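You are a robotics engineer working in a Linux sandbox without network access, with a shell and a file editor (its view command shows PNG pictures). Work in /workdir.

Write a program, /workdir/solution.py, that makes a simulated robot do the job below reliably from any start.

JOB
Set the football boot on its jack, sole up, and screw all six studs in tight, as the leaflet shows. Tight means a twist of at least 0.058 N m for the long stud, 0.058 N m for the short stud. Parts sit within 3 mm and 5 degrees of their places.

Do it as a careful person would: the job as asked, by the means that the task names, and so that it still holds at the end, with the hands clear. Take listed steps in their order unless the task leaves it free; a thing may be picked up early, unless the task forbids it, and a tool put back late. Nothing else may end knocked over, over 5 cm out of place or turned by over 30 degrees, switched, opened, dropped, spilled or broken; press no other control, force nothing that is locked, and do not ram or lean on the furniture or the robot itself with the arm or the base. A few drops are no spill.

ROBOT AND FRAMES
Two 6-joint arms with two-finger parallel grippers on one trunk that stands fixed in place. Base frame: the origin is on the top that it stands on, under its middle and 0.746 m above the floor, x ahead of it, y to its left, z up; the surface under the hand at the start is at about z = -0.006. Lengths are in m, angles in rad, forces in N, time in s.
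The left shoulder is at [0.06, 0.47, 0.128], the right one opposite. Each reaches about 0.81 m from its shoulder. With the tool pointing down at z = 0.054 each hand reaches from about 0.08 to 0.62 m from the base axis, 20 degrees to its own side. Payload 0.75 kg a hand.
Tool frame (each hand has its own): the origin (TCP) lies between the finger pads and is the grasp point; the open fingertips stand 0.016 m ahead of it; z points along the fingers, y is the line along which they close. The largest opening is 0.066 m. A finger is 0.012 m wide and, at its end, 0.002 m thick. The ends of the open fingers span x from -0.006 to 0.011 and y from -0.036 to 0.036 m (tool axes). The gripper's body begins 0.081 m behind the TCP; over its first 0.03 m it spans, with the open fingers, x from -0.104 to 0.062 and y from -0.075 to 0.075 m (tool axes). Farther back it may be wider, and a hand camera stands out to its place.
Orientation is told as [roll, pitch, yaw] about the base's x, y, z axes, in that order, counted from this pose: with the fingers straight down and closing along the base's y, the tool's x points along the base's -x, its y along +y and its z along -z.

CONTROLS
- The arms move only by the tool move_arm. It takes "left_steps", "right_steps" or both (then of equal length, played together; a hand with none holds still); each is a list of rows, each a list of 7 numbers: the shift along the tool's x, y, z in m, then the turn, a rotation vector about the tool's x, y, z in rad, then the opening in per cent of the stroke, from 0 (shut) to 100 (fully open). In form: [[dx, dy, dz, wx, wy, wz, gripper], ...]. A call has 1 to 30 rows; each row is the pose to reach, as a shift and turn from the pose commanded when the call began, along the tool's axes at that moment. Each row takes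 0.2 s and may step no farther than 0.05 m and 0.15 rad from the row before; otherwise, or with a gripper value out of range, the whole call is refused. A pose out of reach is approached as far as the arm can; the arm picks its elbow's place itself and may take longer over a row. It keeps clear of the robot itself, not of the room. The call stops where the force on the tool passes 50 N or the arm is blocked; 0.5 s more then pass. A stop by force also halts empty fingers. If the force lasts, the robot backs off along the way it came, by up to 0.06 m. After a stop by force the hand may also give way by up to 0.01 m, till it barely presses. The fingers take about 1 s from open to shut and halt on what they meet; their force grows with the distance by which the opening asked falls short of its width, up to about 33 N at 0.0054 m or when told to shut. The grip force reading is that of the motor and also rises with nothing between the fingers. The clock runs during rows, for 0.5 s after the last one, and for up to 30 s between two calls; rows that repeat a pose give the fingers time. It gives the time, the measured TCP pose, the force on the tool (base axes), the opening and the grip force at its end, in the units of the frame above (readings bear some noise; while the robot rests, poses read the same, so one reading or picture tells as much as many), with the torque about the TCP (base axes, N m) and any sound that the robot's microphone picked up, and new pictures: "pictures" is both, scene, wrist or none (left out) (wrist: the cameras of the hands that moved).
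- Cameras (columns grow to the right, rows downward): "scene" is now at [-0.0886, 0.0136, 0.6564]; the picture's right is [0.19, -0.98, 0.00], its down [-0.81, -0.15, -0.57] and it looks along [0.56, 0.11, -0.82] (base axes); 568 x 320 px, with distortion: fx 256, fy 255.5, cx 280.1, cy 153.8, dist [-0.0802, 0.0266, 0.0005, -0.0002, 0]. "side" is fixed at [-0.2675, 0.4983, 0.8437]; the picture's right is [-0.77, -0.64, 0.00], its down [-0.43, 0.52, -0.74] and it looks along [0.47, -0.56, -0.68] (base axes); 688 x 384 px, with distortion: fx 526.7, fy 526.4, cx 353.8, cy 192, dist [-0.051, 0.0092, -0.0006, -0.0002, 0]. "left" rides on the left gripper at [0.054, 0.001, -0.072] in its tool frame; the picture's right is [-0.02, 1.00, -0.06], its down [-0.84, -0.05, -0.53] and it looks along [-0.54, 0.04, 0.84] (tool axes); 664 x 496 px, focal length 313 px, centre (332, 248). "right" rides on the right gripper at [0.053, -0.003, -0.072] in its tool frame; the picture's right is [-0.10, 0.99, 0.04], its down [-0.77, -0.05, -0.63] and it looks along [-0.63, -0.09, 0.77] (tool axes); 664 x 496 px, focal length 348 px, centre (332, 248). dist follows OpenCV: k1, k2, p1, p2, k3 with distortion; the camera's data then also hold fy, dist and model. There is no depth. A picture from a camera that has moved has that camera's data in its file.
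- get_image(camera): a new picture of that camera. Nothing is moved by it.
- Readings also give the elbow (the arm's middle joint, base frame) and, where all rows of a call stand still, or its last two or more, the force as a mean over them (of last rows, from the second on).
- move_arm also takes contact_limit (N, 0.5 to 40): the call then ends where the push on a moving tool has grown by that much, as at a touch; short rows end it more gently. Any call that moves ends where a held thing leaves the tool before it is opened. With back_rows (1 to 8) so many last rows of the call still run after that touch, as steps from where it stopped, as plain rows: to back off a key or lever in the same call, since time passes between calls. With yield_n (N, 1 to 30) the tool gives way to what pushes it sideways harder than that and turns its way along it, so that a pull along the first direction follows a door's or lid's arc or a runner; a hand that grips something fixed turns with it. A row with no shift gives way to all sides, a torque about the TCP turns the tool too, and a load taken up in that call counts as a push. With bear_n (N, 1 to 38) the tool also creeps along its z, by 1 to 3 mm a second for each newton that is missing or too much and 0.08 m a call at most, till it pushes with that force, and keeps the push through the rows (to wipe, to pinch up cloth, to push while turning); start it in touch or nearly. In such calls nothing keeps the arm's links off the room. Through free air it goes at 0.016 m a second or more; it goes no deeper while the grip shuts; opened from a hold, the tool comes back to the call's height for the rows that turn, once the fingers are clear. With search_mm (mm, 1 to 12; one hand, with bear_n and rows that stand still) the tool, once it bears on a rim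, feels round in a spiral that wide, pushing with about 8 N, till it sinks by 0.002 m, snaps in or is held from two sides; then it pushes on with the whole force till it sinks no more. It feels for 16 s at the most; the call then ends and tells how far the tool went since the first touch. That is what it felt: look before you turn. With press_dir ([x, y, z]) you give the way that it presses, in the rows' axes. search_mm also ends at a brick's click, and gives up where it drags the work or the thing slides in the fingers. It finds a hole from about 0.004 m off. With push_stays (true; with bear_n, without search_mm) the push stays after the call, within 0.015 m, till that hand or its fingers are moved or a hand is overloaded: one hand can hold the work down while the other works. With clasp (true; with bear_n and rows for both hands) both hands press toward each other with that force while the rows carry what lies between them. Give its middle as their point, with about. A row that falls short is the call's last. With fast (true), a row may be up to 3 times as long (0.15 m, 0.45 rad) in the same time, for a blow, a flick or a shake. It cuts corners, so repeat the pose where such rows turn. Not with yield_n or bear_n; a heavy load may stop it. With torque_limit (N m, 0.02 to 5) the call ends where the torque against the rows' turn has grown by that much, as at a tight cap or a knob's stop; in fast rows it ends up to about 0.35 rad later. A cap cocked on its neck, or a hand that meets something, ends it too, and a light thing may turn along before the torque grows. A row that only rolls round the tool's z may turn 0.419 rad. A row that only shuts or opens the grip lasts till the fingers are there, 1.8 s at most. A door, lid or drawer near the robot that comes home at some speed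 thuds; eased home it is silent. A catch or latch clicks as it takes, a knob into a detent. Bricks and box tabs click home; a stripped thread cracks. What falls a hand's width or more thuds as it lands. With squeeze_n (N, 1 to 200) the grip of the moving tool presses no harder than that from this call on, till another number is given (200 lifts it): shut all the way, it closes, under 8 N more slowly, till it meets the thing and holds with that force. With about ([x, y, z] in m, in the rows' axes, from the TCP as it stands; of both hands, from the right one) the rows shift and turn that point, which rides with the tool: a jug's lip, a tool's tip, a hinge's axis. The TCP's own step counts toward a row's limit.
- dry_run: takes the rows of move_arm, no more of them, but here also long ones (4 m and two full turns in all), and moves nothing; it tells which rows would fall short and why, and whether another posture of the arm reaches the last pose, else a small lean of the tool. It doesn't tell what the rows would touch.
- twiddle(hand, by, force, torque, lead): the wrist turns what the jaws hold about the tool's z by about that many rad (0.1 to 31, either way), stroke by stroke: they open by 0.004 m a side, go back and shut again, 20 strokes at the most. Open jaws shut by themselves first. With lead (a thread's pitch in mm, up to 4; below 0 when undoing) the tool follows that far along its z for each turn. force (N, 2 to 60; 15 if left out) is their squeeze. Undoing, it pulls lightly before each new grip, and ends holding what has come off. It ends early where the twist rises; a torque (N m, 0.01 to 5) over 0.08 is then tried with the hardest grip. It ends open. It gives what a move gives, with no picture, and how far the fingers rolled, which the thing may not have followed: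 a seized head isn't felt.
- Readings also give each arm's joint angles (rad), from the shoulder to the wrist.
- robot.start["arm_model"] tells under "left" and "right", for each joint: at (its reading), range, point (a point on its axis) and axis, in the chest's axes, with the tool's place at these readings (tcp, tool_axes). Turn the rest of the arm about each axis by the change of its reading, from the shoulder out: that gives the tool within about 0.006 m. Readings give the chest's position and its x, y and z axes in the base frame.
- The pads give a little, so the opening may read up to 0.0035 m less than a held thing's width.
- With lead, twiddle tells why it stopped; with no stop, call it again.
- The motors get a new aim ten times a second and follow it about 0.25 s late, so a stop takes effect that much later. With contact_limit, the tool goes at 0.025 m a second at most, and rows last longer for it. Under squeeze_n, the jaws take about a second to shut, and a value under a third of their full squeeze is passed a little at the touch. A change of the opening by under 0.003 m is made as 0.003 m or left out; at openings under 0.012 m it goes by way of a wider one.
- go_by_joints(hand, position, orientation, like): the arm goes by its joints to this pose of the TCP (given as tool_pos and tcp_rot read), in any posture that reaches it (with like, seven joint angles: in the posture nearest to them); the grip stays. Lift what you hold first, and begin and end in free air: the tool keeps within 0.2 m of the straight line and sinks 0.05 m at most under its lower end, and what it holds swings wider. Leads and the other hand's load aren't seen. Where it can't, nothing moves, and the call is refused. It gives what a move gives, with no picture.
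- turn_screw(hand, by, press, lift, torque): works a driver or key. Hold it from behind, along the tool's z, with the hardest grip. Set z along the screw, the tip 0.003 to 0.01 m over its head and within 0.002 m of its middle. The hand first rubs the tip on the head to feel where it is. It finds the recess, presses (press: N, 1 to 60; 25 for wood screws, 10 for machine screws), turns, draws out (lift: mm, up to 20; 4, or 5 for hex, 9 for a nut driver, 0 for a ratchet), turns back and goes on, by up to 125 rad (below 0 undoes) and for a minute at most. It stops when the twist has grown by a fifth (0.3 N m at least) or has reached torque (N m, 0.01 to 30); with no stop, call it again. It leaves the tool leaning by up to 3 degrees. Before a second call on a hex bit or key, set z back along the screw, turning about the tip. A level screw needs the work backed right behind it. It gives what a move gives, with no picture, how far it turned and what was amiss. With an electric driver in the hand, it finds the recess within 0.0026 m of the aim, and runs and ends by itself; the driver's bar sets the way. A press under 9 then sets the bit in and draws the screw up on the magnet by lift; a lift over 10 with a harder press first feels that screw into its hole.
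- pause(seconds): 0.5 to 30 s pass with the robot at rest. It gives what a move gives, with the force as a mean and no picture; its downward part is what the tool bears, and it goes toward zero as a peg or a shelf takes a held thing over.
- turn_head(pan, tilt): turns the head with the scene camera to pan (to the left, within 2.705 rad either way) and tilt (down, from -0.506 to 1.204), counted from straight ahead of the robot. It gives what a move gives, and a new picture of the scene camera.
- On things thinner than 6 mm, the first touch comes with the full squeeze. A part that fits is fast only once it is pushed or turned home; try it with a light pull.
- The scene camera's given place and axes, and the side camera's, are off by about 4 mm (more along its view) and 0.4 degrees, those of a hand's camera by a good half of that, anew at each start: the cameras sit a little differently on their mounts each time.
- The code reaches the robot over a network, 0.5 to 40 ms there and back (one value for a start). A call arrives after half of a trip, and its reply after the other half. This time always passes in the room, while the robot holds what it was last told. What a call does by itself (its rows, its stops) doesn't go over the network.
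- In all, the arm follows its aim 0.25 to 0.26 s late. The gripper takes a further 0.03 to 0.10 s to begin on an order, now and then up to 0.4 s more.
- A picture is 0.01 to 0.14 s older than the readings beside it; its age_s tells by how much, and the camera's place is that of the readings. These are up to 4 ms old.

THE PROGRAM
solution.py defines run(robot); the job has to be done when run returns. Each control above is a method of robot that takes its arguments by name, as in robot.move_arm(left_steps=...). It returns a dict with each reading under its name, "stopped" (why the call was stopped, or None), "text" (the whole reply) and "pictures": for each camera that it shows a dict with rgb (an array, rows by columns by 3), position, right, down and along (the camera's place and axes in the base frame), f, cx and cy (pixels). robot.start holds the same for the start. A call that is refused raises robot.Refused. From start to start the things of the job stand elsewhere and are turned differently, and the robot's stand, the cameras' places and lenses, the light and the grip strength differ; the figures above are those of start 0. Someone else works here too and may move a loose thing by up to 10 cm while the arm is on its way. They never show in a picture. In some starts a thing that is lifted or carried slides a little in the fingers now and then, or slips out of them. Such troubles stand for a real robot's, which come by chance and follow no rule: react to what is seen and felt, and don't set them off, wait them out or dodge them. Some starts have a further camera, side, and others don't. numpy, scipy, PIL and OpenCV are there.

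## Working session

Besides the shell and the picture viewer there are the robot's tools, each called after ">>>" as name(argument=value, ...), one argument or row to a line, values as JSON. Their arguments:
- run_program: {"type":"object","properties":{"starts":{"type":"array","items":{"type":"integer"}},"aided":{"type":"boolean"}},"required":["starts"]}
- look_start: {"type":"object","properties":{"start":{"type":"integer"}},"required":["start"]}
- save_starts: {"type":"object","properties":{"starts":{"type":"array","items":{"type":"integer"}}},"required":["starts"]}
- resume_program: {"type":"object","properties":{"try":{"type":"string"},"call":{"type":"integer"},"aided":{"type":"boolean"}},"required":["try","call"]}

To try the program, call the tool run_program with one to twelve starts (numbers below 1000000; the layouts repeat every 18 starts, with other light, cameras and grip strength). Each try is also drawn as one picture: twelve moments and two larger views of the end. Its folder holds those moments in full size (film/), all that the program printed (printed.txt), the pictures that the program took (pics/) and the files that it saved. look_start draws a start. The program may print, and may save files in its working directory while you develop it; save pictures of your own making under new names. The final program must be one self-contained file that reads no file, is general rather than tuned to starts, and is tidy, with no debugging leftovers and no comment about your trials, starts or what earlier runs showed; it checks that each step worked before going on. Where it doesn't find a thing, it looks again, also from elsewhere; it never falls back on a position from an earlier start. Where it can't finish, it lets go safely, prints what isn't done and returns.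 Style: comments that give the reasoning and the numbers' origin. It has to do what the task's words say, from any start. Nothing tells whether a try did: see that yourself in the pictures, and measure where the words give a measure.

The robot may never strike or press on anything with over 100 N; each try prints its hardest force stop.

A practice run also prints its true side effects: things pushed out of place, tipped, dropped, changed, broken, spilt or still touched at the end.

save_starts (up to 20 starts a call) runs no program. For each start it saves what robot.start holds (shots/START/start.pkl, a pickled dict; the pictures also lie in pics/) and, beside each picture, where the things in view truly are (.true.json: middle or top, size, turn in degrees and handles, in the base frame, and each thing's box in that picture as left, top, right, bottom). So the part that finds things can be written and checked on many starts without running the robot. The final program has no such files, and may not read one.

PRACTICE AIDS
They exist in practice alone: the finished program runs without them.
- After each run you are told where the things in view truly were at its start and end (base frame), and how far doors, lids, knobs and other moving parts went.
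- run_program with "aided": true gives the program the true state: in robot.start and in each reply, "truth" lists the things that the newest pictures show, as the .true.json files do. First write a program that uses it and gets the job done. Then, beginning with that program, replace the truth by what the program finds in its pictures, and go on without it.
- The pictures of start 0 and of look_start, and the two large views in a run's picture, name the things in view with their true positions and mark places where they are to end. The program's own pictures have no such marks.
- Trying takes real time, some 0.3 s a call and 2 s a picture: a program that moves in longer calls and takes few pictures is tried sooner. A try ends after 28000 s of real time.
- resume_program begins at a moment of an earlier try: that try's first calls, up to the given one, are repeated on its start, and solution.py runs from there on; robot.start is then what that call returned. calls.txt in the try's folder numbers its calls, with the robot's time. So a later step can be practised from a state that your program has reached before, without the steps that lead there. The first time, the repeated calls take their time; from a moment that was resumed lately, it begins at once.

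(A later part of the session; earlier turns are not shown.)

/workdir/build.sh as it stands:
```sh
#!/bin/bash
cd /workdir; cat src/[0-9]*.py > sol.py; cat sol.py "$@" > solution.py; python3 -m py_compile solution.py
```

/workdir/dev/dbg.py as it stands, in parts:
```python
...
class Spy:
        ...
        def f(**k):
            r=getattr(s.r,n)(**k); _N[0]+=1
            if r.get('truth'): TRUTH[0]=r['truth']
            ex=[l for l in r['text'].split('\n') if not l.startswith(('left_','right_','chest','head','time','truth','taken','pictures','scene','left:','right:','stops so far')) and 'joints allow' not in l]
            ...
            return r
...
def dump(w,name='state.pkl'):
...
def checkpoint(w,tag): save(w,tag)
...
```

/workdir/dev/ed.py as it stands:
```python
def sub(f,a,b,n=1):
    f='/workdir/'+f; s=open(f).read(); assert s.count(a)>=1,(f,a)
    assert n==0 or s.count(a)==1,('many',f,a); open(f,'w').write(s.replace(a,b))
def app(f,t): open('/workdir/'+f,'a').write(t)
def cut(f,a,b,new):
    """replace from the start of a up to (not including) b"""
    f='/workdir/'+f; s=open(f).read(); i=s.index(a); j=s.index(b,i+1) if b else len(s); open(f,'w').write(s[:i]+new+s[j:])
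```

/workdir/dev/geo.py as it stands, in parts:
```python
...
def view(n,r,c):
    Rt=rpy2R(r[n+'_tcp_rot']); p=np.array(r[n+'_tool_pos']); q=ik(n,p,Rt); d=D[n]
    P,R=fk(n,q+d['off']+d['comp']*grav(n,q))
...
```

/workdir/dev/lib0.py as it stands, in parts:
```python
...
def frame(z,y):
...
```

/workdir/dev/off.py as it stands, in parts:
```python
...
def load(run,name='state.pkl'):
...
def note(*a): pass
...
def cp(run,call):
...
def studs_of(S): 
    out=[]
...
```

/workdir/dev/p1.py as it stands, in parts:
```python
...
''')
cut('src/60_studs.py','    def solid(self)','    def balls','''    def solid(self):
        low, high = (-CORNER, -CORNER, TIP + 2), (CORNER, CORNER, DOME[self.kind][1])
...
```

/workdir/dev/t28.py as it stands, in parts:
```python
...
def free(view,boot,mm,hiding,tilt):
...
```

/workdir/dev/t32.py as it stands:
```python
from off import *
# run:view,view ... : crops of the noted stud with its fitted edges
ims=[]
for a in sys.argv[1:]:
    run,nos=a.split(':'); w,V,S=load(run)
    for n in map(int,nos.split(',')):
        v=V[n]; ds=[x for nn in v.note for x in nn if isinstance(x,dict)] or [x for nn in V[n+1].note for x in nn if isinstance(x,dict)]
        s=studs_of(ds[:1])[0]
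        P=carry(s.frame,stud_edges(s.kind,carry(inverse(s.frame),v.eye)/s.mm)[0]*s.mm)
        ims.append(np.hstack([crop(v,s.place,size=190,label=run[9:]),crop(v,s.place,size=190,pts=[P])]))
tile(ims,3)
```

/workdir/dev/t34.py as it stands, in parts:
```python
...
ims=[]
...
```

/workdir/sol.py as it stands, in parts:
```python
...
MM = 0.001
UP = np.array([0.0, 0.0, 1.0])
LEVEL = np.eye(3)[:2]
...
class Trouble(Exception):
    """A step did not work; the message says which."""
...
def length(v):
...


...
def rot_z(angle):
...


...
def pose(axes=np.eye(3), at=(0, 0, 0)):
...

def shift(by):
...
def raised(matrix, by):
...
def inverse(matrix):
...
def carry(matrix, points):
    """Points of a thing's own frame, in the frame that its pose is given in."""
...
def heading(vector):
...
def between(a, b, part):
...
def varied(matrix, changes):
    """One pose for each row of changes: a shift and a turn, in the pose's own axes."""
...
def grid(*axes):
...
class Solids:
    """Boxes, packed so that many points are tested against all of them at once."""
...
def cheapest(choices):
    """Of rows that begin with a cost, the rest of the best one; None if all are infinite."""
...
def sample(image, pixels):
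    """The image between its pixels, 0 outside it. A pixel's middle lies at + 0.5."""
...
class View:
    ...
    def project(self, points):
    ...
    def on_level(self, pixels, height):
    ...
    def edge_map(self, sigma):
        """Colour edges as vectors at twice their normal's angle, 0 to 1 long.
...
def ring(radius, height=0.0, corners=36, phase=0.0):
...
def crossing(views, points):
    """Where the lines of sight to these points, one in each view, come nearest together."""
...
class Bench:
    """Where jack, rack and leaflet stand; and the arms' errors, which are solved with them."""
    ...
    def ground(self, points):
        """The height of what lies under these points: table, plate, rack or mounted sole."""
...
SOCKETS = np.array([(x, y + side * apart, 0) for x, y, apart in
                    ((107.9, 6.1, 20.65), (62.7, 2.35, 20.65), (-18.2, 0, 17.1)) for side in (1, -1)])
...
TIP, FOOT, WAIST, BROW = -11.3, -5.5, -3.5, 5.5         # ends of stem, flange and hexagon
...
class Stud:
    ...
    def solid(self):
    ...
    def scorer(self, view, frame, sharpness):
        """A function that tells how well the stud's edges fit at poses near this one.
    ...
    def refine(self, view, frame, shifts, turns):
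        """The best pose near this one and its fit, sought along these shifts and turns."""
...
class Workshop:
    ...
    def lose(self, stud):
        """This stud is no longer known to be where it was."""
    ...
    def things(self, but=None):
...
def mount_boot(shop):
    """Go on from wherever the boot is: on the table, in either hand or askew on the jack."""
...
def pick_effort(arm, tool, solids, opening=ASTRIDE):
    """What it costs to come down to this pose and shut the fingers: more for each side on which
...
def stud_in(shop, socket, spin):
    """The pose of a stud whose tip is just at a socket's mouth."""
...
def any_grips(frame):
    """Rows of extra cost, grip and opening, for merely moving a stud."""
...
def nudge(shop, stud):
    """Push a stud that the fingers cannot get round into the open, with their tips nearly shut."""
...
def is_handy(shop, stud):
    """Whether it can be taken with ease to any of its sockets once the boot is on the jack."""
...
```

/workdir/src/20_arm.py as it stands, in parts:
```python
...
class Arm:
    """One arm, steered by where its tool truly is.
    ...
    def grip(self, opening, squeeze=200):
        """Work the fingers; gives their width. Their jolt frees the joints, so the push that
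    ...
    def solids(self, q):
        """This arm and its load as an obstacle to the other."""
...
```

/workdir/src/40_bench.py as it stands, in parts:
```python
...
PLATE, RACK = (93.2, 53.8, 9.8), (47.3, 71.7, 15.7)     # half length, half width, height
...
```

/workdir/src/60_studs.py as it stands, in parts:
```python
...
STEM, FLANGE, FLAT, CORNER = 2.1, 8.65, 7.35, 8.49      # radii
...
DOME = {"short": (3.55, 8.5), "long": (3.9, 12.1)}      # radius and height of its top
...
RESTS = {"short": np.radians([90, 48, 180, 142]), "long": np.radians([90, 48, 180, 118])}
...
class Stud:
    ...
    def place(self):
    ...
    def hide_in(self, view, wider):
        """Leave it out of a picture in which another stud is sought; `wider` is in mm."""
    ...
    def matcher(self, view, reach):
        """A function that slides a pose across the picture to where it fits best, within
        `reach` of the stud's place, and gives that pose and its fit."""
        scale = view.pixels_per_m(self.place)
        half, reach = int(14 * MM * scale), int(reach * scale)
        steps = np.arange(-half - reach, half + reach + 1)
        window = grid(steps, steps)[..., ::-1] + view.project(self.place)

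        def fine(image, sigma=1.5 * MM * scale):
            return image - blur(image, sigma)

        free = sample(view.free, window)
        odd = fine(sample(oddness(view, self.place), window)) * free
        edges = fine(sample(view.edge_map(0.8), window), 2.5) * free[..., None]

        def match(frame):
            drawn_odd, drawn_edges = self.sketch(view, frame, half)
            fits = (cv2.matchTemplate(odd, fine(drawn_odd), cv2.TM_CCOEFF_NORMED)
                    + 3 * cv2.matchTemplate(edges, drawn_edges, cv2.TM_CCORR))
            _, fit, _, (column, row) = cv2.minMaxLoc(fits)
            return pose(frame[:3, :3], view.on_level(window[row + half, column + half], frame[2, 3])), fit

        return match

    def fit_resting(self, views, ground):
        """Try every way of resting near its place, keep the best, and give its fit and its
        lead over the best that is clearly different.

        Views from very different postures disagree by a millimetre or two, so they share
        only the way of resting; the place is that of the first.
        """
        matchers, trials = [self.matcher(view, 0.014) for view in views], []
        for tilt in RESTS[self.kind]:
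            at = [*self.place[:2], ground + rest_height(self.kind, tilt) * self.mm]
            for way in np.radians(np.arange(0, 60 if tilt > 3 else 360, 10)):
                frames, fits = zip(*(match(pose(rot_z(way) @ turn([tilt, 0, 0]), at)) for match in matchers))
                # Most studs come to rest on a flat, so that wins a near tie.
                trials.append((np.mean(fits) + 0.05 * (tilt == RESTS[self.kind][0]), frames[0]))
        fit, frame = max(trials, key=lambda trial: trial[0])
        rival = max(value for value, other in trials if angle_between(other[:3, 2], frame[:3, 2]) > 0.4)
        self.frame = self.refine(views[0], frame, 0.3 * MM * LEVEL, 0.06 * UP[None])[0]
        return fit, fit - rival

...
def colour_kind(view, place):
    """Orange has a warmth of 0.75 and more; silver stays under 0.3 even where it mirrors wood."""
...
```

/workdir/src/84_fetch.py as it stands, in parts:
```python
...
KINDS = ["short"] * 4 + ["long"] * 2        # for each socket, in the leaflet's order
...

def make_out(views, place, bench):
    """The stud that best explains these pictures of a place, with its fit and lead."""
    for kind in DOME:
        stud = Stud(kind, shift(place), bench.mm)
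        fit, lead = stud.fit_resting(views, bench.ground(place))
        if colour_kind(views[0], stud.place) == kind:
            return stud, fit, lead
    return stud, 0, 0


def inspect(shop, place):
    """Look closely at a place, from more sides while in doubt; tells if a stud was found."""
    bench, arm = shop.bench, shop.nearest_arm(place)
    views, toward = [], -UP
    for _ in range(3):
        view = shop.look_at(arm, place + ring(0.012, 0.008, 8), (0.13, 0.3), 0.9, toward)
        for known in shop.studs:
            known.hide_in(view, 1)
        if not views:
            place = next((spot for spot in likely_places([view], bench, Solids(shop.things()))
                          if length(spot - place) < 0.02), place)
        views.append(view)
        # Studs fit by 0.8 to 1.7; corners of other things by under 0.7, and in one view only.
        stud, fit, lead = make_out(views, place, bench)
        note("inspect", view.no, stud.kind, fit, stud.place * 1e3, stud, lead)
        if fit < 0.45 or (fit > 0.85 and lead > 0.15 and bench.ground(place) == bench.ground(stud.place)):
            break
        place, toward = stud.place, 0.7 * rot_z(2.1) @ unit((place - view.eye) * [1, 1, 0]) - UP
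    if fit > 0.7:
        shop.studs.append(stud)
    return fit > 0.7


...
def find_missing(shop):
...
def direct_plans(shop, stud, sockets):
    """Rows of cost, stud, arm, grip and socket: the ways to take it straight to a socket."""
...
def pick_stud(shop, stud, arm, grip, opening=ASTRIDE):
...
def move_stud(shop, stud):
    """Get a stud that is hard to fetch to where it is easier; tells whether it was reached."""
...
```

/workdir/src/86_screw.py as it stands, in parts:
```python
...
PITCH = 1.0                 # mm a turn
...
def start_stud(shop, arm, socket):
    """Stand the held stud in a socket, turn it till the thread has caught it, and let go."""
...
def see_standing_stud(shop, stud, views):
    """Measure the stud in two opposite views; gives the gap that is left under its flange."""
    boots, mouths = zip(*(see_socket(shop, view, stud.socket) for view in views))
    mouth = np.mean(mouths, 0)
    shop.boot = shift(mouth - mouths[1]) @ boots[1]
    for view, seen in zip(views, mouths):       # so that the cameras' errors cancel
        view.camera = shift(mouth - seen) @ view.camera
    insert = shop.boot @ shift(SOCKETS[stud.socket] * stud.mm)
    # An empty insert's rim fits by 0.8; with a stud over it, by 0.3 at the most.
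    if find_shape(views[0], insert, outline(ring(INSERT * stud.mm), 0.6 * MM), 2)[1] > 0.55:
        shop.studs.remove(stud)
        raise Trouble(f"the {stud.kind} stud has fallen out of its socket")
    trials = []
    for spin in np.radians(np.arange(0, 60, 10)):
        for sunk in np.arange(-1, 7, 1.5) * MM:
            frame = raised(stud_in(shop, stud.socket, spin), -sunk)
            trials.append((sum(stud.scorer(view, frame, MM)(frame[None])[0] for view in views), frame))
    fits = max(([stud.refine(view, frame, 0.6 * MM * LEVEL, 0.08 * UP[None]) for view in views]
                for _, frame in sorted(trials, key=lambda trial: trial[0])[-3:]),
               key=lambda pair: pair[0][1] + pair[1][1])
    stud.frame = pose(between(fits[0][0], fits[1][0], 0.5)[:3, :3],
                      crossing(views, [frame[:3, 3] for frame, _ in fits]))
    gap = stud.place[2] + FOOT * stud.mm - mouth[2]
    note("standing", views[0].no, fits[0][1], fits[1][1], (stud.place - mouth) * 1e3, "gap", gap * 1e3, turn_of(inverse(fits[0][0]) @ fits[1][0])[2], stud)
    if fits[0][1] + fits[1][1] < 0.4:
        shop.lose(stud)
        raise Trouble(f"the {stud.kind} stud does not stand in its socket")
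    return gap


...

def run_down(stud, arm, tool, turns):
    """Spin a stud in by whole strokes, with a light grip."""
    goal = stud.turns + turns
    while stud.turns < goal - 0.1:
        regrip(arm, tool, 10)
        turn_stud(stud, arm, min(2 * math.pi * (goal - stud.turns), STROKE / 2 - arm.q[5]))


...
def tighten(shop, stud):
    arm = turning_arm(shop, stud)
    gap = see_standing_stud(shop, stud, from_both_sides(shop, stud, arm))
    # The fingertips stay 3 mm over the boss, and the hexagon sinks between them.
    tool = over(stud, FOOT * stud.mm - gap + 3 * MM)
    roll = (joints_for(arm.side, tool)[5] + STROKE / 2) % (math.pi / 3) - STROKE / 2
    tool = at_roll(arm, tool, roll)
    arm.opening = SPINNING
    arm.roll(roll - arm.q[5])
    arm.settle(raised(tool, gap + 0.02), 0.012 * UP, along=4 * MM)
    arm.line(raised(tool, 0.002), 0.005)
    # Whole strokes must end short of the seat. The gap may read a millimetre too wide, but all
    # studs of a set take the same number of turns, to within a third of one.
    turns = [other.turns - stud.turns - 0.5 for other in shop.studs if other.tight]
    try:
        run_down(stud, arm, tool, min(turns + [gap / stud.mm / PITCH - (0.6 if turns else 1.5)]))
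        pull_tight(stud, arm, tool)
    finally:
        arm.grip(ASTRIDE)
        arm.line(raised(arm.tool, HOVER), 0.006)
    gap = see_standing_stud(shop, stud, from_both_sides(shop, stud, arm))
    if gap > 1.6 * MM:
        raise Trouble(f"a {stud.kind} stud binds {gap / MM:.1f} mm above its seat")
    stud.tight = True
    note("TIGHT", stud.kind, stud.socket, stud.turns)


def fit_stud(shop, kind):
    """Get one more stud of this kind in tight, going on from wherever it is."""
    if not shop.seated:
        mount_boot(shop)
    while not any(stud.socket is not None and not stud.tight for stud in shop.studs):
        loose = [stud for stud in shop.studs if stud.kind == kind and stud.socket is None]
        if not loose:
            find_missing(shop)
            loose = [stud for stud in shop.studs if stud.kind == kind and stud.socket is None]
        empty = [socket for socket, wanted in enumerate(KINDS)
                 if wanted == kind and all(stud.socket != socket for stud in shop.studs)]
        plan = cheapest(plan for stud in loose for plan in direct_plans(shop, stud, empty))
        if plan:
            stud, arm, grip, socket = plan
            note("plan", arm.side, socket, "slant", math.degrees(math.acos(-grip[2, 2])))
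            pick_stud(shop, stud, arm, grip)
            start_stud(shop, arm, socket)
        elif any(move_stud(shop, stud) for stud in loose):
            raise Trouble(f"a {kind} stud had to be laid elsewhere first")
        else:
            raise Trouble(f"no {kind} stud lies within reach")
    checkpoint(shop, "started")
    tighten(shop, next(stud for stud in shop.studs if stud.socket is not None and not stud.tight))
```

View /workdir/dev/v.png

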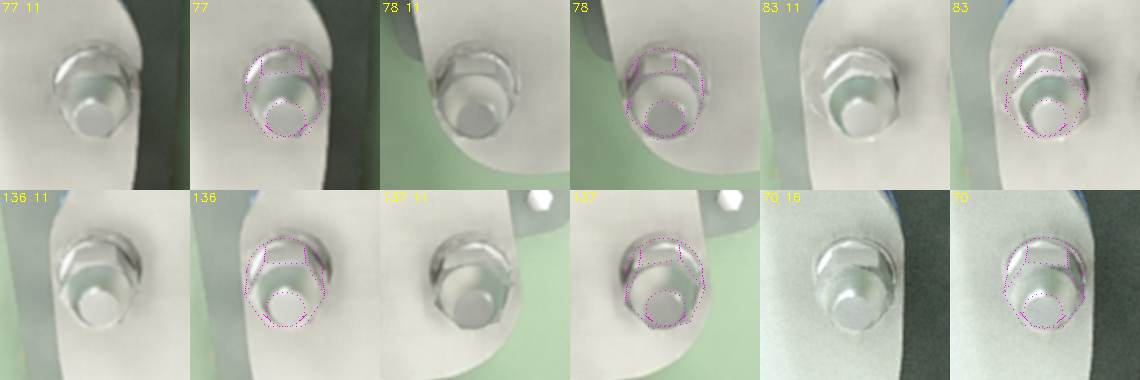

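```bash
cd /workdir/dev && cat > t35.py <<'E'
from off import *
import glob,pickle
# collect the standing pairs of long studs
D=[]
for d in sorted(glob.glob('../runs/027_*')+glob.glob('../runs/030_*')):
    run=d.split('/')[-1]; w,V,S=load(run)
    for v in V:
        for n in v.note:
            if n[0]=='standing' and n[-1]['kind']=='long':
                s=studs_of([n[-1]])[0]; a=V[n[1]]
                t=min([t for t in v.truth if 'stud' in t['name']],key=lambda t:length(np.array(t['centre'])-s.place))
                real=length(np.array(t['centre'])-s.place)<.012 and t['tilt']<5
                for x in (a,v): x.arm=None
                D.append(dict(run=run,views=(a,v),stud=s,boot=a.boot,real=real,yaw=t['yaw'],z=t['centre'][2],fit=n[2]+n[3],gap=n[6],tight=any(m[0]=='TIGHT' for m in v.note),solids=w.bench.solids()+[x.solid() for x in studs_of(a.studs)]))
pickle.dump(D,open('stand.pkl','wb')); print(len(D))
E
python3 t35.py; cat > t36.py <<'E'
from off import *
D=pickle.load(open('stand.pkl','rb')); ims=[]
def yawerr(fr,yaw): return (np.degrees(heading(fr[:3,0]))-yaw)%60-30
for d in D:
    s,views=d['stud'],d['views']; old=s.frame.copy()
    mouth=carry(d['boot'],SOCKETS[s.socket]*s.mm); mz=old[2,3]+FOOT*s.mm-d['gap']*MM
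    steps=np.arange(-5,5.1,0.5)*MM
    shifts=grid(steps,steps,[0],[0],[0],[0]).reshape(-1,6)
    base=pose(at=[*old[:2,3],mz+8*MM]); res=[]
    for spin in np.radians(np.arange(0,60,7.5)):
        fr=varied(base@pose(rot_z(spin)),shifts); sc=[s.scorer(v,fr[220],0.4*MM)(fr) for v in views]
        res.append((sum(x.max() for x in sc),[fr[x.argmax()] for x in sc]))
    res.sort(key=lambda r:-r[0])
    fits=max(([s.refine(v,f,0.25*MM*LEVEL,0.04*UP[None]) for v,f in zip(views,fs)] for _,fs in res[:3]),key=lambda p:p[0][1]+p[1][1])
    new=pose(between(fits[0][0],fits[1][0],.5)[:3,:3],crossing(views,[f[:3,3] for f,_ in fits]))
    raw=pose(res[0][1][0][:3,:3],crossing(views,[f[:3,3] for f in res[0][1]]))
    d['r']=(d['fit'],fits[0][1]+fits[1][1],res[0][0],yawerr(old,d['yaw']),yawerr(new,d['yaw']),yawerr(raw,d['yaw']),d['gap'],(new[2,3]+FOOT*s.mm-mz)*1e3,(raw[2,3]+FOOT*s.mm-mz)*1e3)
    if not d['real'] or d['fit']<.65 or max(map(abs,d['r'][3:6]))>10: print(d['run'][2:],views[0].no,int(d['real']),int(d['tight']),np.array(d['r']))
R=np.array([d['r'] for d in D if d['real']]); print('yaw',R[:,3:6].mean(0),R[:,3:6].std(0))
R=np.array([d['r'] for d in D if d['tight']]); print('gap',R[:,6:].mean(0),R[:,6:].std(0),R[:,6:].max(0))
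E
python3 t36.py
```

```text
94
7_start11 75 1 0 [ 0.58  0.53  0.51  2.15 11.84  9.    4.51  6.9   7.57]
7_start11 77 1 1 [  0.53   0.54   0.49  13.75 -14.78  -6.5    1.11   2.48   1.93]
7_start11 83 1 0 [ 0.47  0.61  0.55 21.26  0.9   3.5   4.79  7.13  7.08]
7_start11 85 0 0 [  0.4    0.49   0.46 -25.96  -4.77  -6.5   -1.68  -8.42  -7.73]
7_start11 136 1 0 [ 0.58  0.62  0.59 -6.05  5.   -1.5   2.19  3.55  3.79]
7_start11 138 1 0 [ 0.59  0.58  0.61 -6.12 -5.77 -1.5   1.3   2.86  3.26]
7_start13 83 1 1 [0.62 0.63 0.58 5.21 5.6  6.5  0.63 1.74 2.09]
7_start14 107 0 0 [ 0.45  0.49  0.46 23.85 11.32 15.   -2.3   6.4   4.9 ]
7_start14 109 0 0 [ 0.43  0.49  0.5  28.65 11.8  15.   -2.17  5.2   4.59]
7_start14 111 0 0 [  0.47   0.52   0.51 -24.86  12.11   7.5   -2.24   5.64   5.7 ]
7_start14 113 0 0 [ 0.48  0.5   0.49 25.19 12.79  7.5  -2.26  5.68  5.12]
7_start14 115 0 0 [ 0.44  0.47  0.49 21.82 13.09  7.5  -1.99  5.4   5.76]
7_start14 117 0 0 [ 0.47  0.46  0.48 24.47  9.95 15.   -2.28  5.46  4.44]
7_start14 119 0 0 [ 0.49  0.51  0.53 26.9  23.13 22.5  -2.18 -0.32 -0.13]
7_start16 70 1 1 [ 0.58  0.53  0.5   1.01  9.86 10.5   0.4   1.54  1.89]
7_start17 79 1 0 [  0.71   0.59   0.54   0.39  -4.76 -13.     5.78   9.52   9.96]
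7_start17 81 1 1 [ 0.61  0.63  0.56  0.68  5.92 10.5   1.22  3.29  2.84]
7_start7 82 1 0 [  0.89   0.73   0.69   0.27  29.18 -30.     6.08   9.46   9.21]
0_start39 88 1 0 [  0.86   0.68   0.65  -1.1  -25.61  -1.5    5.06   7.36   6.77]
0_start50 107 1 0 [  0.73   0.57   0.56   0.25   4.87 -11.5    6.97  10.95  11.01]
0_start50 109 1 1 [ 0.61  0.58  0.6  -0.57  1.47 -1.5  -0.    3.44  3.01]
yaw [ 0.49  0.5  -0.37] [3.24 5.36 4.96]
gap [0.53 1.96 1.9 ] [0.4  0.68 0.72] [1.35 3.44 3.41]
```

```bash
cd /workdir && cat > /tmp/e.py <<'E'
import sys; sys.path.insert(0,'/workdir/dev')
from ed import *
cut('src/86_screw.py','    trials = []\n    for spin in np.radians(np.arange(0, 60, 10))','    stud.frame = pose(between','''    trials, steps = [], np.arange(-2.1, 2.2, 0.7) * MM
    for spin, sunk in itertools.product(np.radians(np.arange(0, 60, 7.5)), np.arange(-1, 7) * MM):
        frame = raised(stud_in(shop, stud.socket, spin), -sunk)
        frames = varied(frame, grid(steps, steps, 0, 0, 0, 0).reshape(-1, 6))
        values = sum(stud.scorer(view, frame, 0.5 * MM)(frames) for view in views)
        trials.append((values.max(), frames[values.argmax()]))
    fits = max(([stud.refine(view, frame, 0.4 * MM * LEVEL, 0.06 * UP[None]) for view in views]
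                for _, frame in sorted(trials, key=lambda trial: trial[0])[-4:]),
               key=lambda pair: pair[0][1] + pair[1][1])
''')
E
python3 /tmp/e.py; ./build.sh dev/dbg.py; cd dev; cat > t36.py <<'E'
from off import *
import types
D=pickle.load(open('stand.pkl','rb')); ims=[]
def yawerr(fr,yaw): return (np.degrees(heading(fr[:3,0]))-yaw)%60-30
N=[]; sol.note=lambda *a:N.append(a)
for d in D:
    s,views=d['stud'],d['views']; old=s.frame.copy()
    shop=types.SimpleNamespace(boot=d['boot'],studs=[s],bench=types.SimpleNamespace(mm=s.mm,solids=lambda:d['solids']),lose=lambda s:0)
    try: see_standing_stud(shop,s,views)
    except Trouble as e: print(d['run'],e); d['r']=None; continue
    n=N[-1]
    d['r']=(d['fit'],n[2]+n[3],yawerr(old,d['yaw']),yawerr(s.frame,d['yaw']),d['gap'],n[6],length(n[4][:2]))
    if not d['real'] or d['fit']<.65 or max(map(abs,d['r'][2:4]))>10: print(d['run'][2:],views[0].no,int(d['real']),int(d['tight']),np.array(d['r']))
D=[d for d in D if d['r']]
R=np.array([d['r'] for d in D if d['real']]); print('yaw',R[:,2:4].mean(0),R[:,2:4].std(0))
R=np.array([d['r'] for d in D if d['tight']]); print('gap',R[:,4:].mean(0),R[:,4:].std(0),R[:,4:].max(0))
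E
time python3 t36.py
```

```text
7_start11 75 1 0 [0.58 0.57 2.15 2.45 4.51 4.54 0.05]
7_start11 77 1 1 [  0.53   0.55  13.75 -16.22   1.11   1.03   1.86]
7_start11 83 1 0 [ 0.47  0.46 21.26 21.35  4.79  4.7   2.4 ]
027_start11 the long stud has fallen out of its socket
7_start11 136 1 0 [ 0.58  0.6  -6.05  4.74  2.19  1.66  0.57]
7_start11 138 1 0 [  0.59   0.53  -6.12 -11.99   1.3    1.58   1.59]
7_start13 83 1 1 [0.62 0.61 5.21 5.17 0.63 1.11 1.29]
027_start14 the long stud has fallen out of its socket
027_start14 the long stud has fallen out of its socket
027_start14 the long stud has fallen out of its socket
027_start14 the long stud has fallen out of its socket
027_start14 the long stud has fallen out of its socket
027_start14 the long stud has fallen out of its socket
027_start14 the long stud has fallen out of its socket
7_start16 70 1 1 [0.58 0.58 1.01 1.15 0.4  0.33 0.34]
7_start17 81 1 1 [ 0.61  0.57  0.68 20.12  1.22  1.11  1.51]
0_start50 109 1 1 [  0.61   0.57  -0.57 -13.56  -0.     0.54   1.57]
yaw [0.49 0.28] [3.24 4.37]
gap [0.53 0.57 0.43] [0.4 0.4 0.4] [1.35 1.33 1.86]
real	0m44.407s
user	0m42.593s
sys	0m2.048s
```

```bash
cd /workdir && cat > /tmp/e.py <<'E'
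import sys; sys.path.insert(0,'/workdir/dev')
from ed import *
cut('src/86_screw.py','    trials, steps = [], np.arange(-2.1','    stud.frame = pose(between','''    trials = []
    for spin, sunk in itertools.product(np.radians(np.arange(0, 60, 10)), np.arange(-1, 7, 1.5) * MM):
        frame = raised(stud_in(shop, stud.socket, spin), -sunk)
        trials.append((sum(stud.scorer(view, frame, MM)(frame[None])[0] for view in views), frame))
    fits = max(([stud.refine(view, frame, 0.6 * MM * LEVEL, 0.08 * UP[None]) for view in views]
                for _, frame in sorted(trials, key=lambda trial: trial[0])[-3:]),
               key=lambda pair: pair[0][1] + pair[1][1])
''')
sub('src/86_screw.py','''    if fits[0][1] + fits[1][1] < 0.4:
''','''    # Orange fits by 0.5 in each view; silver mirrors the white sole and may reach only half that.
    if fits[0][1] + fits[1][1] < (0.7 if stud.kind == "short" else 0.4):
''')
sub('src/86_screw.py','''    turns = [other.turns - stud.turns - 0.5 for other in shop.studs if other.tight]
    try:
        run_down(stud, arm, tool, min(turns + [gap / stud.mm / PITCH - (0.6 if turns else 1.5)]))
''','''    usual = min((other.turns - 0.5 for other in shop.studs if other.tight), default=math.inf)
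    try:
        run_down(stud, arm, tool, min(usual, stud.turns + gap / stud.mm / PITCH
                                      - (0.6 if usual < math.inf else 1.5)))
''')
sub('src/86_screw.py','    if gap > 1.6 * MM:','    if gap > 1.6 * MM and stud.turns < usual:')
sub('src/86_screw.py','''def run_down(stud, arm, tool, turns):
    """Spin a stud in by whole strokes, with a light grip."""
    goal = stud.turns + turns
''','''def run_down(stud, arm, tool, goal):
    """Spin a stud in by whole strokes, with a light grip, till it has made so many turns."""
''')
E
python3 /tmp/e.py; ./build.sh dev/dbg.py; cd dev; cat > t37.py <<'E'
from off import *
import glob,time
# which studs are handy, and can the others be moved?
for d in sorted(glob.glob('../runs/%s_*'%sys.argv[1])):
    run=d.split('/')[-1]; call=[l.split()[3] for l in open(d+'/log.txt') if 'surveyed' in l][0]
    w=cp(run,int(call)); out=[]; t=time.time()
    for s in w.studs:
        if is_handy(w,s): out.append('ok'); continue
        solids=Solids(w.things(but=s))
        c=min(extra+pick_effort(arm,s.frame@grip,solids,opening) for extra,grip,opening in any_grips(s.frame) for arm in w.arms)
        out.append('%s%.1f'%(np.round(carry(inverse(w.bench.jack),s.place)*1e3).astype(int),c))
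    print(run,*out,'%.0fs'%(time.time()-t))
E
python3 t37.py 030
```

```text
030_start36 ok ok ok ok [ 62 -77   7]0.5 [-29  39  17]0.0 2s
030_start37 [ 23 -26  16]0.6 ok [  46 -108    7]0.3 ok ok 1s
030_start38 ok ok [15 76  7]0.3 ok [  99 -127    7]0.6 ok 1s
030_start39 ok [125  60   7]1.6 [-35  76   7]0.0 [12 82  7]0.0 [ 93 108   7]0.3 [-63 -75   7]0.0 2s
030_start40 [-17 -78   7]1.0 ok [-17  67   7]1.3 ok ok ok 1s
030_start41 ok [-53 -28  17]1.5 ok [  89 -116    7]0.6 [-23  41  17]0.3 1s
030_start44 ok [135  29   7]inf [44 78  7]0.3 ok ok [28 -5 16]2.1 2s
030_start45 [65 53  7]inf [-75 -12  17]1.0 [14 -6 17]0.9 [106  11   7]0.9 ok ok 2s
030_start46 [-19  -5  17]1.0 ok ok ok ok 1s
030_start47 [-9 -6 16]1.0 [91 91  7]0.3 [70 -2 16]inf [ -35 -107    7]0.0 ok ok 2s
030_start50 [ 18 -64   7]inf [107  23   7]3.3 [-104   13    7]inf ok [121 -39   7]1.4 ok 1s
030_start51 [131 -51   7]inf [28 11 17]1.7 ok [-51  91   7]0.0 [119 144   7]0.3 ok 1s
```

```bash
cd /workdir/dev; sed -n 95,119p ../src/40_bench.py; cat > t38.py <<'E'
from off import *
import time
class Stop(Exception): pass
def trav(s,g,o=None): raise Stop(s.side,np.round(g[:3,2],2))
Arm.travel=trav; Arm.park=lambda s:0
for run in ('030_start44','030_start45','030_start47','030_start50','030_start51'):
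    call=[l.split()[3] for l in open('../runs/'+run+'/log.txt') if 'surveyed' in l][0]
    w=cp(run,int(call))
    for s in w.studs:
        solids=Solids(w.things(but=s))
        if min(extra+pick_effort(arm,s.frame@grip,solids,opening) for extra,grip,opening in any_grips(s.frame) for arm in w.arms)>3:
            t=time.time()
            try: r=nudge(w,s)
            except Stop as e: r=e
            print(run,carry(inverse(w.bench.jack),s.place)*1e3,(inverse(w.bench.jack)@s.frame)[:3,2],r,'%.0fs'%(time.time()-t))
E
python3 t38.py; grep "inspect" ../runs/030_start45/log.txt | head -6 | cut -c1-70;  python3 t34.py 0.9 030_start45:2,15,16,17
```

```text
        jack, rack = self.frames(numbers)
        mm = numbers[4] * MM
        return np.vstack([carry(rack, RACK_HOLES * mm), carry(jack, BOLTS * mm)])

    def ground(self, points):
        """The height of what lies under these points: table, plate, rack or mounted sole."""
        height = np.full(np.shape(points)[:-1], self.table)
        for frame, size in ((self.jack, PLATE), (self.rack, RACK)):
            local = np.abs(carry(inverse(frame), points)[..., :2]) / self.mm
            height = np.where((local < size[:2]).all(-1), self.table + size[2] * self.mm, height)
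        sole = self.table + (SEAT + LAST_TOP - SOLE[0, 2]) * self.mm
        return np.where(points[..., 2] > sole, sole, height)

    def sheet(self):
        """The leaflet and its stand; and a wall that may be right behind, square to the jack."""
        wall = pose(self.jack[:3, :3], self.leaflet[:3, 3])
        sheet = self.leaflet @ pose(axes_from(SHEET[3] - SHEET[0], [1, 0, 0]))
        return [box(sheet, [-0.006, -0.218, 0], [0.03, 0.218, 0.305]),
                box(self.leaflet, [0.05, -0.218, 0], [0.2, 0.218, 0.1]),
                box(self.leaflet, [0.1, -0.218, 0], [0.2, 0.218, 0.21]),
                box(wall, [-2, 0.2, -1], [2, 1, 2])]

    def solids(self):
        base = np.eye(4)
        # The trunk with its leaning mast, and the arms' feet.
030_start44 [134.7   28.69   7.04] [-0.73  0.68  0.  ] ('right', array([ 0., -0., -1.])) 1s
030_start45 [65.36 53.3   7.22] [0.23 0.97 0.  ] False 1s
030_start47 [69.8  -1.69 16.42] [ 0.59 -0.81  0.  ] ('right', array([-0.11,  0.63, -0.77])) 1s
030_start50 [ 18.27 -63.67   7.31] [-0.81  0.58  0.  ] ('right', array([ 0.31,  0.11, -0.95])) 1s
030_start50 [106.88  22.83   7.31] [0.47 0.88 0.  ] ('right', array([ 0.1 ,  0.17, -0.98])) 1s
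030_start50 [-104.29   13.47    7.31] [-0.74 -0.67  0.  ] ('left', array([-0.01, -0.01, -1.  ])) 1s
030_start51 [130.92 -51.42   7.26] [-0.63  0.78  0.  ] ('right', array([-0.1 ,  0.  , -0.99])) 1s
  38   92 inspect 15 short 1.152 [344.58 -70.07   6.08] est y1 t89 | t
  40   99 inspect 16 short 1.482 [245.    48.89  15.7 ] est y64 t89 | 
  42  106 inspect 17 long 0.945 [274.46 -35.4   15.7 ] est y34 t89 | t
  44  114 inspect 18 short 1.348 [ 313.88 -120.84    6.08] est y-106 t
  46  120 inspect 19 short 1.431 [ 233.1  -221.16    6.08] est y134 t8
  48  128 inspect 20 long 1.032 [ 282.75 -300.57    6.08] est y54 t89 
```

View /workdir/dev/v.png

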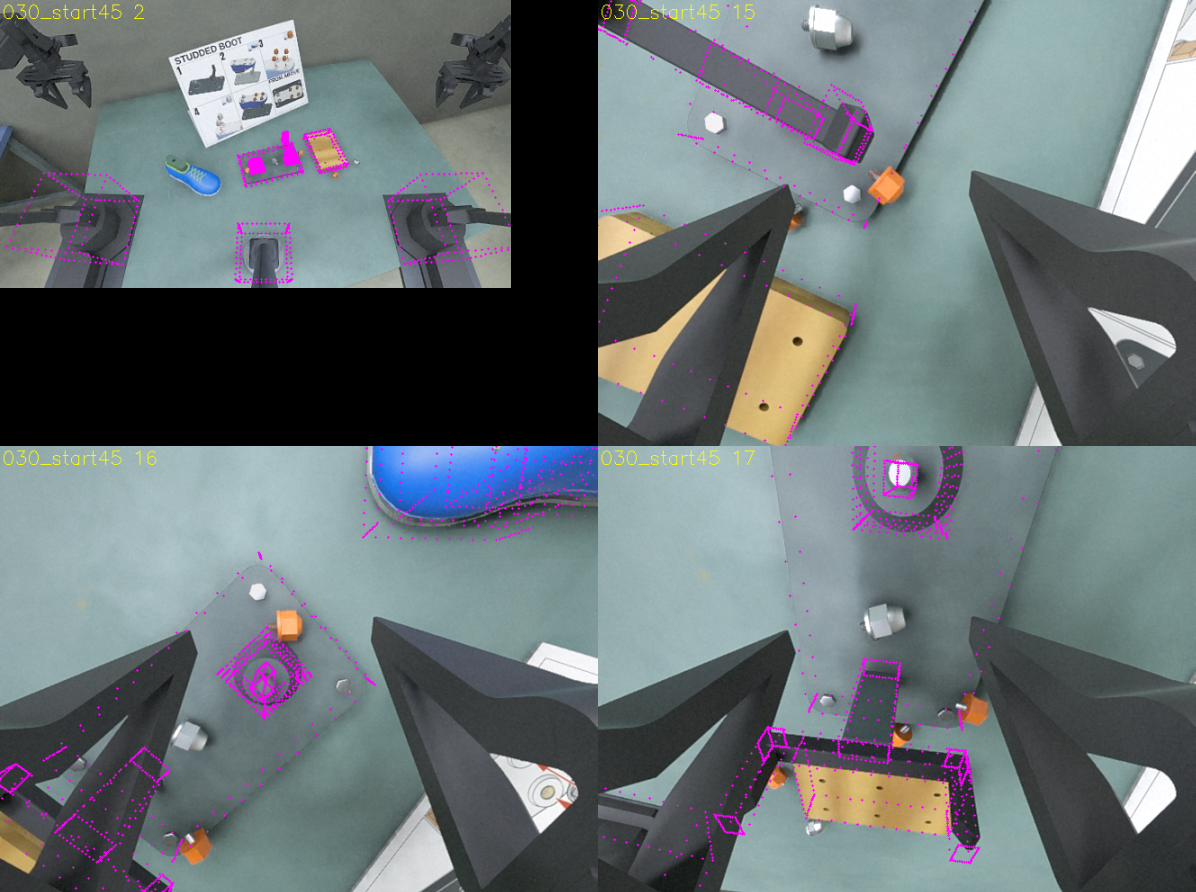

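```bash
cd /workdir/dev; cat > t39.py <<'E'
from off import *
import glob,collections
C=collections.Counter()
for d in sorted(glob.glob('../runs/02[67]_*')+glob.glob('../runs/030_*')):
    S=pickle.load(open(d+'/state.pkl','rb')); b=Bench([]); b.numbers=S['numbers']
    T=[t for t in S['pics'][2]['truth'] if 'stud' in t['name']]
    for t in T:
        p=carry(inverse(b.jack),t['centre'])*1e3; C[t['tilt']]+=1
        g=b.ground(np.array(t['centre'])+ring(.007))
        if t['tilt']!=90 or np.ptp(g)>0: print(d[8:],t['name'][:5],p.round(),t['tilt'],np.ptp(g)>0)
print(C)
E
python3 t39.py
```

```text
026_start0 short [-24.  47.  19.] 90 True
026_start24 short [-98.  28.   7.] 45 False
026_start4 long  [-16.  61.   9.] 90 True
026_start9 short [66. 52. 16.] 90 True
027_start6 short [-100.   26.    7.] 45 False
030_start36 short [-23.  48.  17.] 90 True
030_start38 short [158.  77.   7.] 90 True
030_start41 long  [-52. -34.  16.] 89 False
030_start45 short [66. 52. 17.] 90 True
Counter({90: 213, 45: 2, 89: 1})
```

```bash
cd /workdir/dev; grep inspect ../runs/029_start14/log.txt | cut -c1-150 | head -8; python3 t32.py 029_start14:$(grep inspect ../runs/029_start14/log.txt | head -6 | awk '{printf "%s%s",c,$4;c=","}')
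```

```text
 876   39 inspect 11 long 0.596 [ 411.8  -253.91    0.19] est y-10 t89 | truth ('leafl', [0.524, -0.055, 0.128], -95.0, 0) 0.057
 878   44 inspect 12 long 0.515 [ 411.78 -253.92    0.19] est y-10 t89 | truth ('leafl', [0.524, -0.055, 0.128], -95.0, 0) 0.025
 880   49 inspect 13 long 0.472 [ 411.78 -253.92    0.19] est y-10 t89 | truth ('leafl', [0.524, -0.055, 0.128], -95.0, 0) 0.017
 882   54 inspect 14 short 0.490 [ 290.11 -237.65   15.79] est y174 t89 | truth ('short', [0.251, -0.063, 0.11], -106.0, 0) 0.008
 884   57 inspect 15 short 0.463 [ 286.77 -237.53   15.79] est y-5 t89 | truth ('short', [0.251, -0.063, 0.11], -106.0, 0) 0.008
 886   61 inspect 16 short 0.496 [ 290.11 -237.58   15.79] est y174 t89 | truth ('short', [0.251, -0.063, 0.11], -106.0, 0) 0.016
 888   67 inspect 17 long 0.436 [256.55 -30.85   9.93] est y-178 t89 | truth ('footb', [0.239, -0.001, 0.066], -97.0, 0) 0.044
 891   74 inspect 18 long 0.657 [254.5    8.44  11.69] est y73 t118 | truth ('footb', [0.239, -0.001, 0.066], -97.0, 0) 0.084
```

View /workdir/dev/v.png

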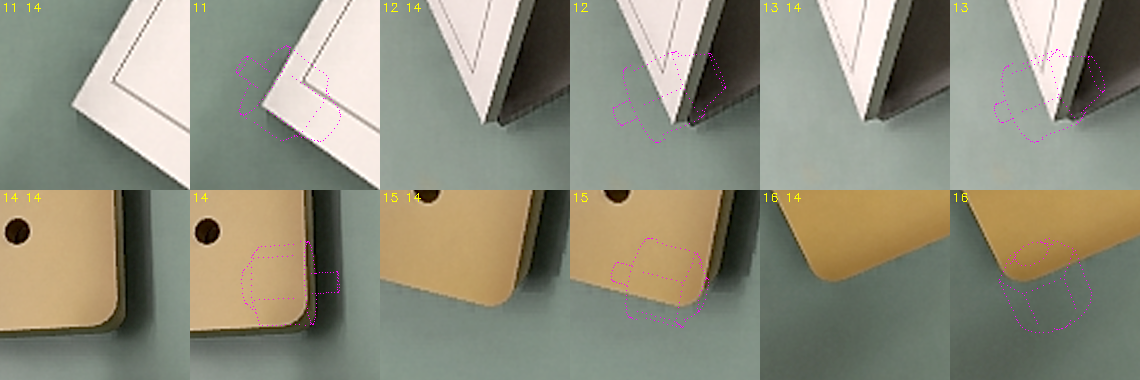

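```bash
cd /workdir/dev; grep inspect ../runs/029_start14/log.txt | grep -E " 1[01][0-9]\.[0-9 ]+\] est" | cut -c1-150 | head -6; python3 t32.py 029_start14:$(grep inspect ../runs/029_start14/log.txt | grep -E " 1[01][0-9]\.[0-9 ]+\] est" | head -6 | awk '{printf "%s%s",c,$4;c=","}')
```

```text
 920  131 inspect 30 long 0.621 [244.85 -14.89 108.48] est y113 t89 | truth ('long ', [0.241, -0.013, 0.112], -156.0, 90) 0.097
 922  136 inspect 31 long 0.484 [244.86 -14.89 108.48] est y113 t89 | truth ('long ', [0.241, -0.013, 0.112], -156.0, 90) 0.039
 924  142 inspect 32 long 0.513 [244.86 -14.91 108.48] est y-64 t89 | truth ('long ', [0.241, -0.013, 0.112], -156.0, 90) 0.057
 978  253 inspect 55 short 0.679 [221.25 -15.53 110.26] est y-11 t48 | truth ('short', [0.219, -0.014, 0.11], -31.0, 0) 0.021
 980  257 inspect 56 short 0.546 [221.26 -15.74 110.26] est y8 t48 | truth ('short', [0.219, -0.014, 0.11], -31.0, 0) 0.007
 982  261 inspect 57 short 0.557 [220.51 -16.16 110.01] est y-166 t141 | truth ('short', [0.219, -0.014, 0.11], -31.0, 0) 0.017
```

View /workdir/dev/v.png

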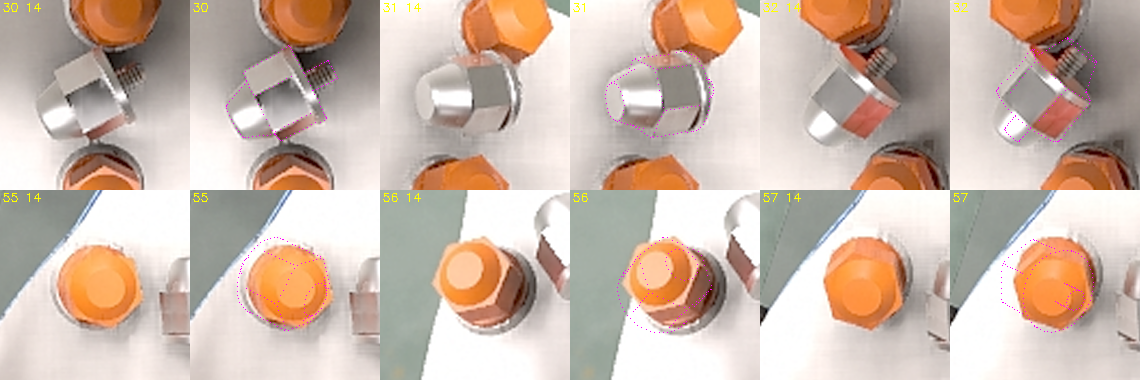

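```bash
cd /workdir && cat > /tmp/e.py <<'E'
import sys; sys.path.insert(0,'/workdir/dev')
from ed import *
sub('src/60_studs.py','''        edges = fine(sample(view.edge_map(0.8), window), 2.5) * free[..., None]
''','''        edges = fine(sample(view.edge_map(0.8), window), 2.5) * free[..., None]
        # Up on the white sole, silver has hardly a hue of its own, and its edges must do.
        by_hue, by_edges = (0.2, 6) if self.kind == "long" and self.place[2] > 0.08 else (1, 3)
''')
sub('src/60_studs.py','''            fits = (cv2.matchTemplate(odd, fine(drawn_odd), cv2.TM_CCOEFF_NORMED)
                    + 3 * cv2''','''            fits = (by_hue * cv2.matchTemplate(odd, fine(drawn_odd), cv2.TM_CCOEFF_NORMED)
                    + by_edges * cv2''')
sub('src/60_studs.py','''        only the way of resting; the place is that of the first.
''','''        only the way of resting; the place is that of the first. If they disagree by more, the
        stud does not lie on this ground.
''')
sub('src/60_studs.py','''                trials.append((np.mean(fits) + 0.05 * (tilt == RESTS[self.kind][0]), frames[0]))''',
'''                fit = np.mean(fits) + 0.05 * (tilt == RESTS[self.kind][0])
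                trials.append((fit - 25 * max(0, length(frames[0] - frames[-1]) - 3 * MM), frames[0]))''')
sub('src/40_bench.py','''        """The height of what lies under these points: table, plate, rack or mounted sole."""''',
'''        """The height of what a stud at these points would lie on: table, plate, rack or mounted
        sole. Within 4 mm of a slab there is no room for it on the table."""''')
sub('src/40_bench.py','''        for frame, size in ((self.jack, PLATE), (self.rack, RACK)):
            local = np.abs(carry(inverse(frame), points)[..., :2]) / self.mm
            height = np.where((local < size[:2]).all(-1), self.table + size[2] * self.mm, height)
''','''        for frame, size, rounding in ((self.jack, PLATE, 14), (self.rack, RACK, 6)):
            local = np.abs(carry(inverse(frame), points)[..., :2]) / self.mm
            beside = np.linalg.norm(np.maximum(local - size[:2] + rounding, 0), axis=-1) - rounding
            height = np.where(beside < 4, self.table + size[2] * self.mm, height)
''')
cut('src/84_fetch.py','def make_out','def inspect','''def make_out(views, place, bench):
    """The stud that best explains these pictures of a place, with its fit and lead."""
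    found, pixel = [], views[0].project(place)
    for ground in np.unique(bench.ground(place + ring(0.012))):
        for kind in DOME:
            stud = Stud(kind, shift(views[0].on_level(pixel, ground + FLAT * bench.mm)), bench.mm)
            fit, lead = stud.fit_resting(views, ground)
            if colour_kind(views[0], stud.place) == kind:
                found += [(stud, fit, lead)] if bench.ground(stud.place) == ground else []
                break
    stud, fit, lead = max(found, key=lambda result: result[1], default=(stud, 0, 0))
    # One picture cannot tell on which side of a step it lies.
    return stud, fit, lead if len(found) <= len(views) else 0


''')
sub('src/84_fetch.py',' and bench.ground(place) == bench.ground(stud.place)):','):')
# E
cut('src/86_screw.py','def fit_stud',None,'''def fetch_stud(shop, kind):
    """Stand one more stud of this kind in its socket, or at least bring one nearer to that."""
    loose = [stud for stud in shop.studs if stud.kind == kind and stud.socket is None]
    empty = [socket for socket, wanted in enumerate(KINDS)
             if wanted == kind and all(stud.socket != socket for stud in shop.studs)]
    plan = cheapest(plan for stud in loose for plan in direct_plans(shop, stud, empty))
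    if plan:
        stud, arm, grip, socket = plan
        note("plan", arm.side, socket, "slant", math.degrees(math.acos(-grip[2, 2])))
        pick_stud(shop, stud, arm, grip)
        start_stud(shop, arm, socket)
    elif not any(move_stud(shop, stud) for stud in loose):
        for stud in loose:      # what seems out of all reach may have been seen wrongly
            shop.lose(stud)
        find_missing(shop)


def fit_stud(shop, kind):
    """Get one more stud of this kind in tight, going on from wherever it is."""
    if not shop.seated:
        mount_boot(shop)
    for _ in range(4):          # enough to find one, move it, start it and tighten it
        for stud in shop.studs:
            if stud.socket is not None and not stud.tight:
                checkpoint(shop, "started")
                return tighten(shop, stud)
        fetch_stud(shop, kind)
    raise Trouble(f"no {kind} stud lies within reach")


''')
E
python3 /tmp/e.py; ./build.sh dev/dbg.py; cd dev; cat > t40.py <<'E'
from off import *
for run,sets in (('029_start14',[(30,),(30,31),(30,31,32),(31,),(32,),(55,),(55,56),(14,),(14,15)]),('030_start45',[(15,),(15,17),(18,)])):
    w,V,S=load(run)
    for nos in sets:
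        p=studs_of([x for n in V[nos[0]].note for x in n if isinstance(x,dict)])[0].place
        for n in nos:
            for k in studs_of(V[n].studs): 
                if length(k.place-p)>.012: k.hide_in(V[n],1)
        s,fit,lead=make_out([V[n] for n in nos],p,w.bench); print(run,nos,s.kind,'%.2f %.2f'%(fit,lead),s.place*1e3,s.frame[:3,2])
E
python3 t40.py
```

```text
029_start14 (30,) long 0.96 0.04 [244.84 -14.9  108.48] [-0.41  0.91  0.  ]
029_start14 (30, 31) long 0.90 0.26 [244.86 -14.9  108.48] [-0.41  0.91  0.  ]
029_start14 (30, 31, 32) long 0.94 0.17 [244.84 -14.89 108.48] [-0.4   0.91  0.  ]
029_start14 (31,) long 0.86 0.20 [245.06 -14.82 108.48] [-0.38  0.92  0.  ]
029_start14 (32,) long 1.05 0.09 [245.41 -14.9  108.48] [-0.39  0.92  0.  ]
029_start14 (55,) short 0.76 0.08 [221.82 -15.15 108.48] [ 0.81 -0.58  0.  ]
029_start14 (55, 56) short 0.71 0.07 [221.81 -15.14 108.48] [ 0.82 -0.58  0.  ]
029_start14 (14,) short 0.47 0.03 [ 290.65 -237.48   15.79] [-1. -0.  0.]
029_start14 (14, 15) short 0.41 0.01 [ 286.73 -237.69   15.79] [ 0.99 -0.15  0.  ]
030_start45 (15,) short 1.51 0.57 [344.16 -69.97  15.7 ] [1.   0.01 0.  ]
030_start45 (15, 17) short 1.42 0.54 [344.15 -69.99  15.7 ] [1.   0.01 0.  ]
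030_start45 (18,) short 1.39 0.30 [ 313.87 -120.83    6.08] [-0.28 -0.96  0.  ]
```

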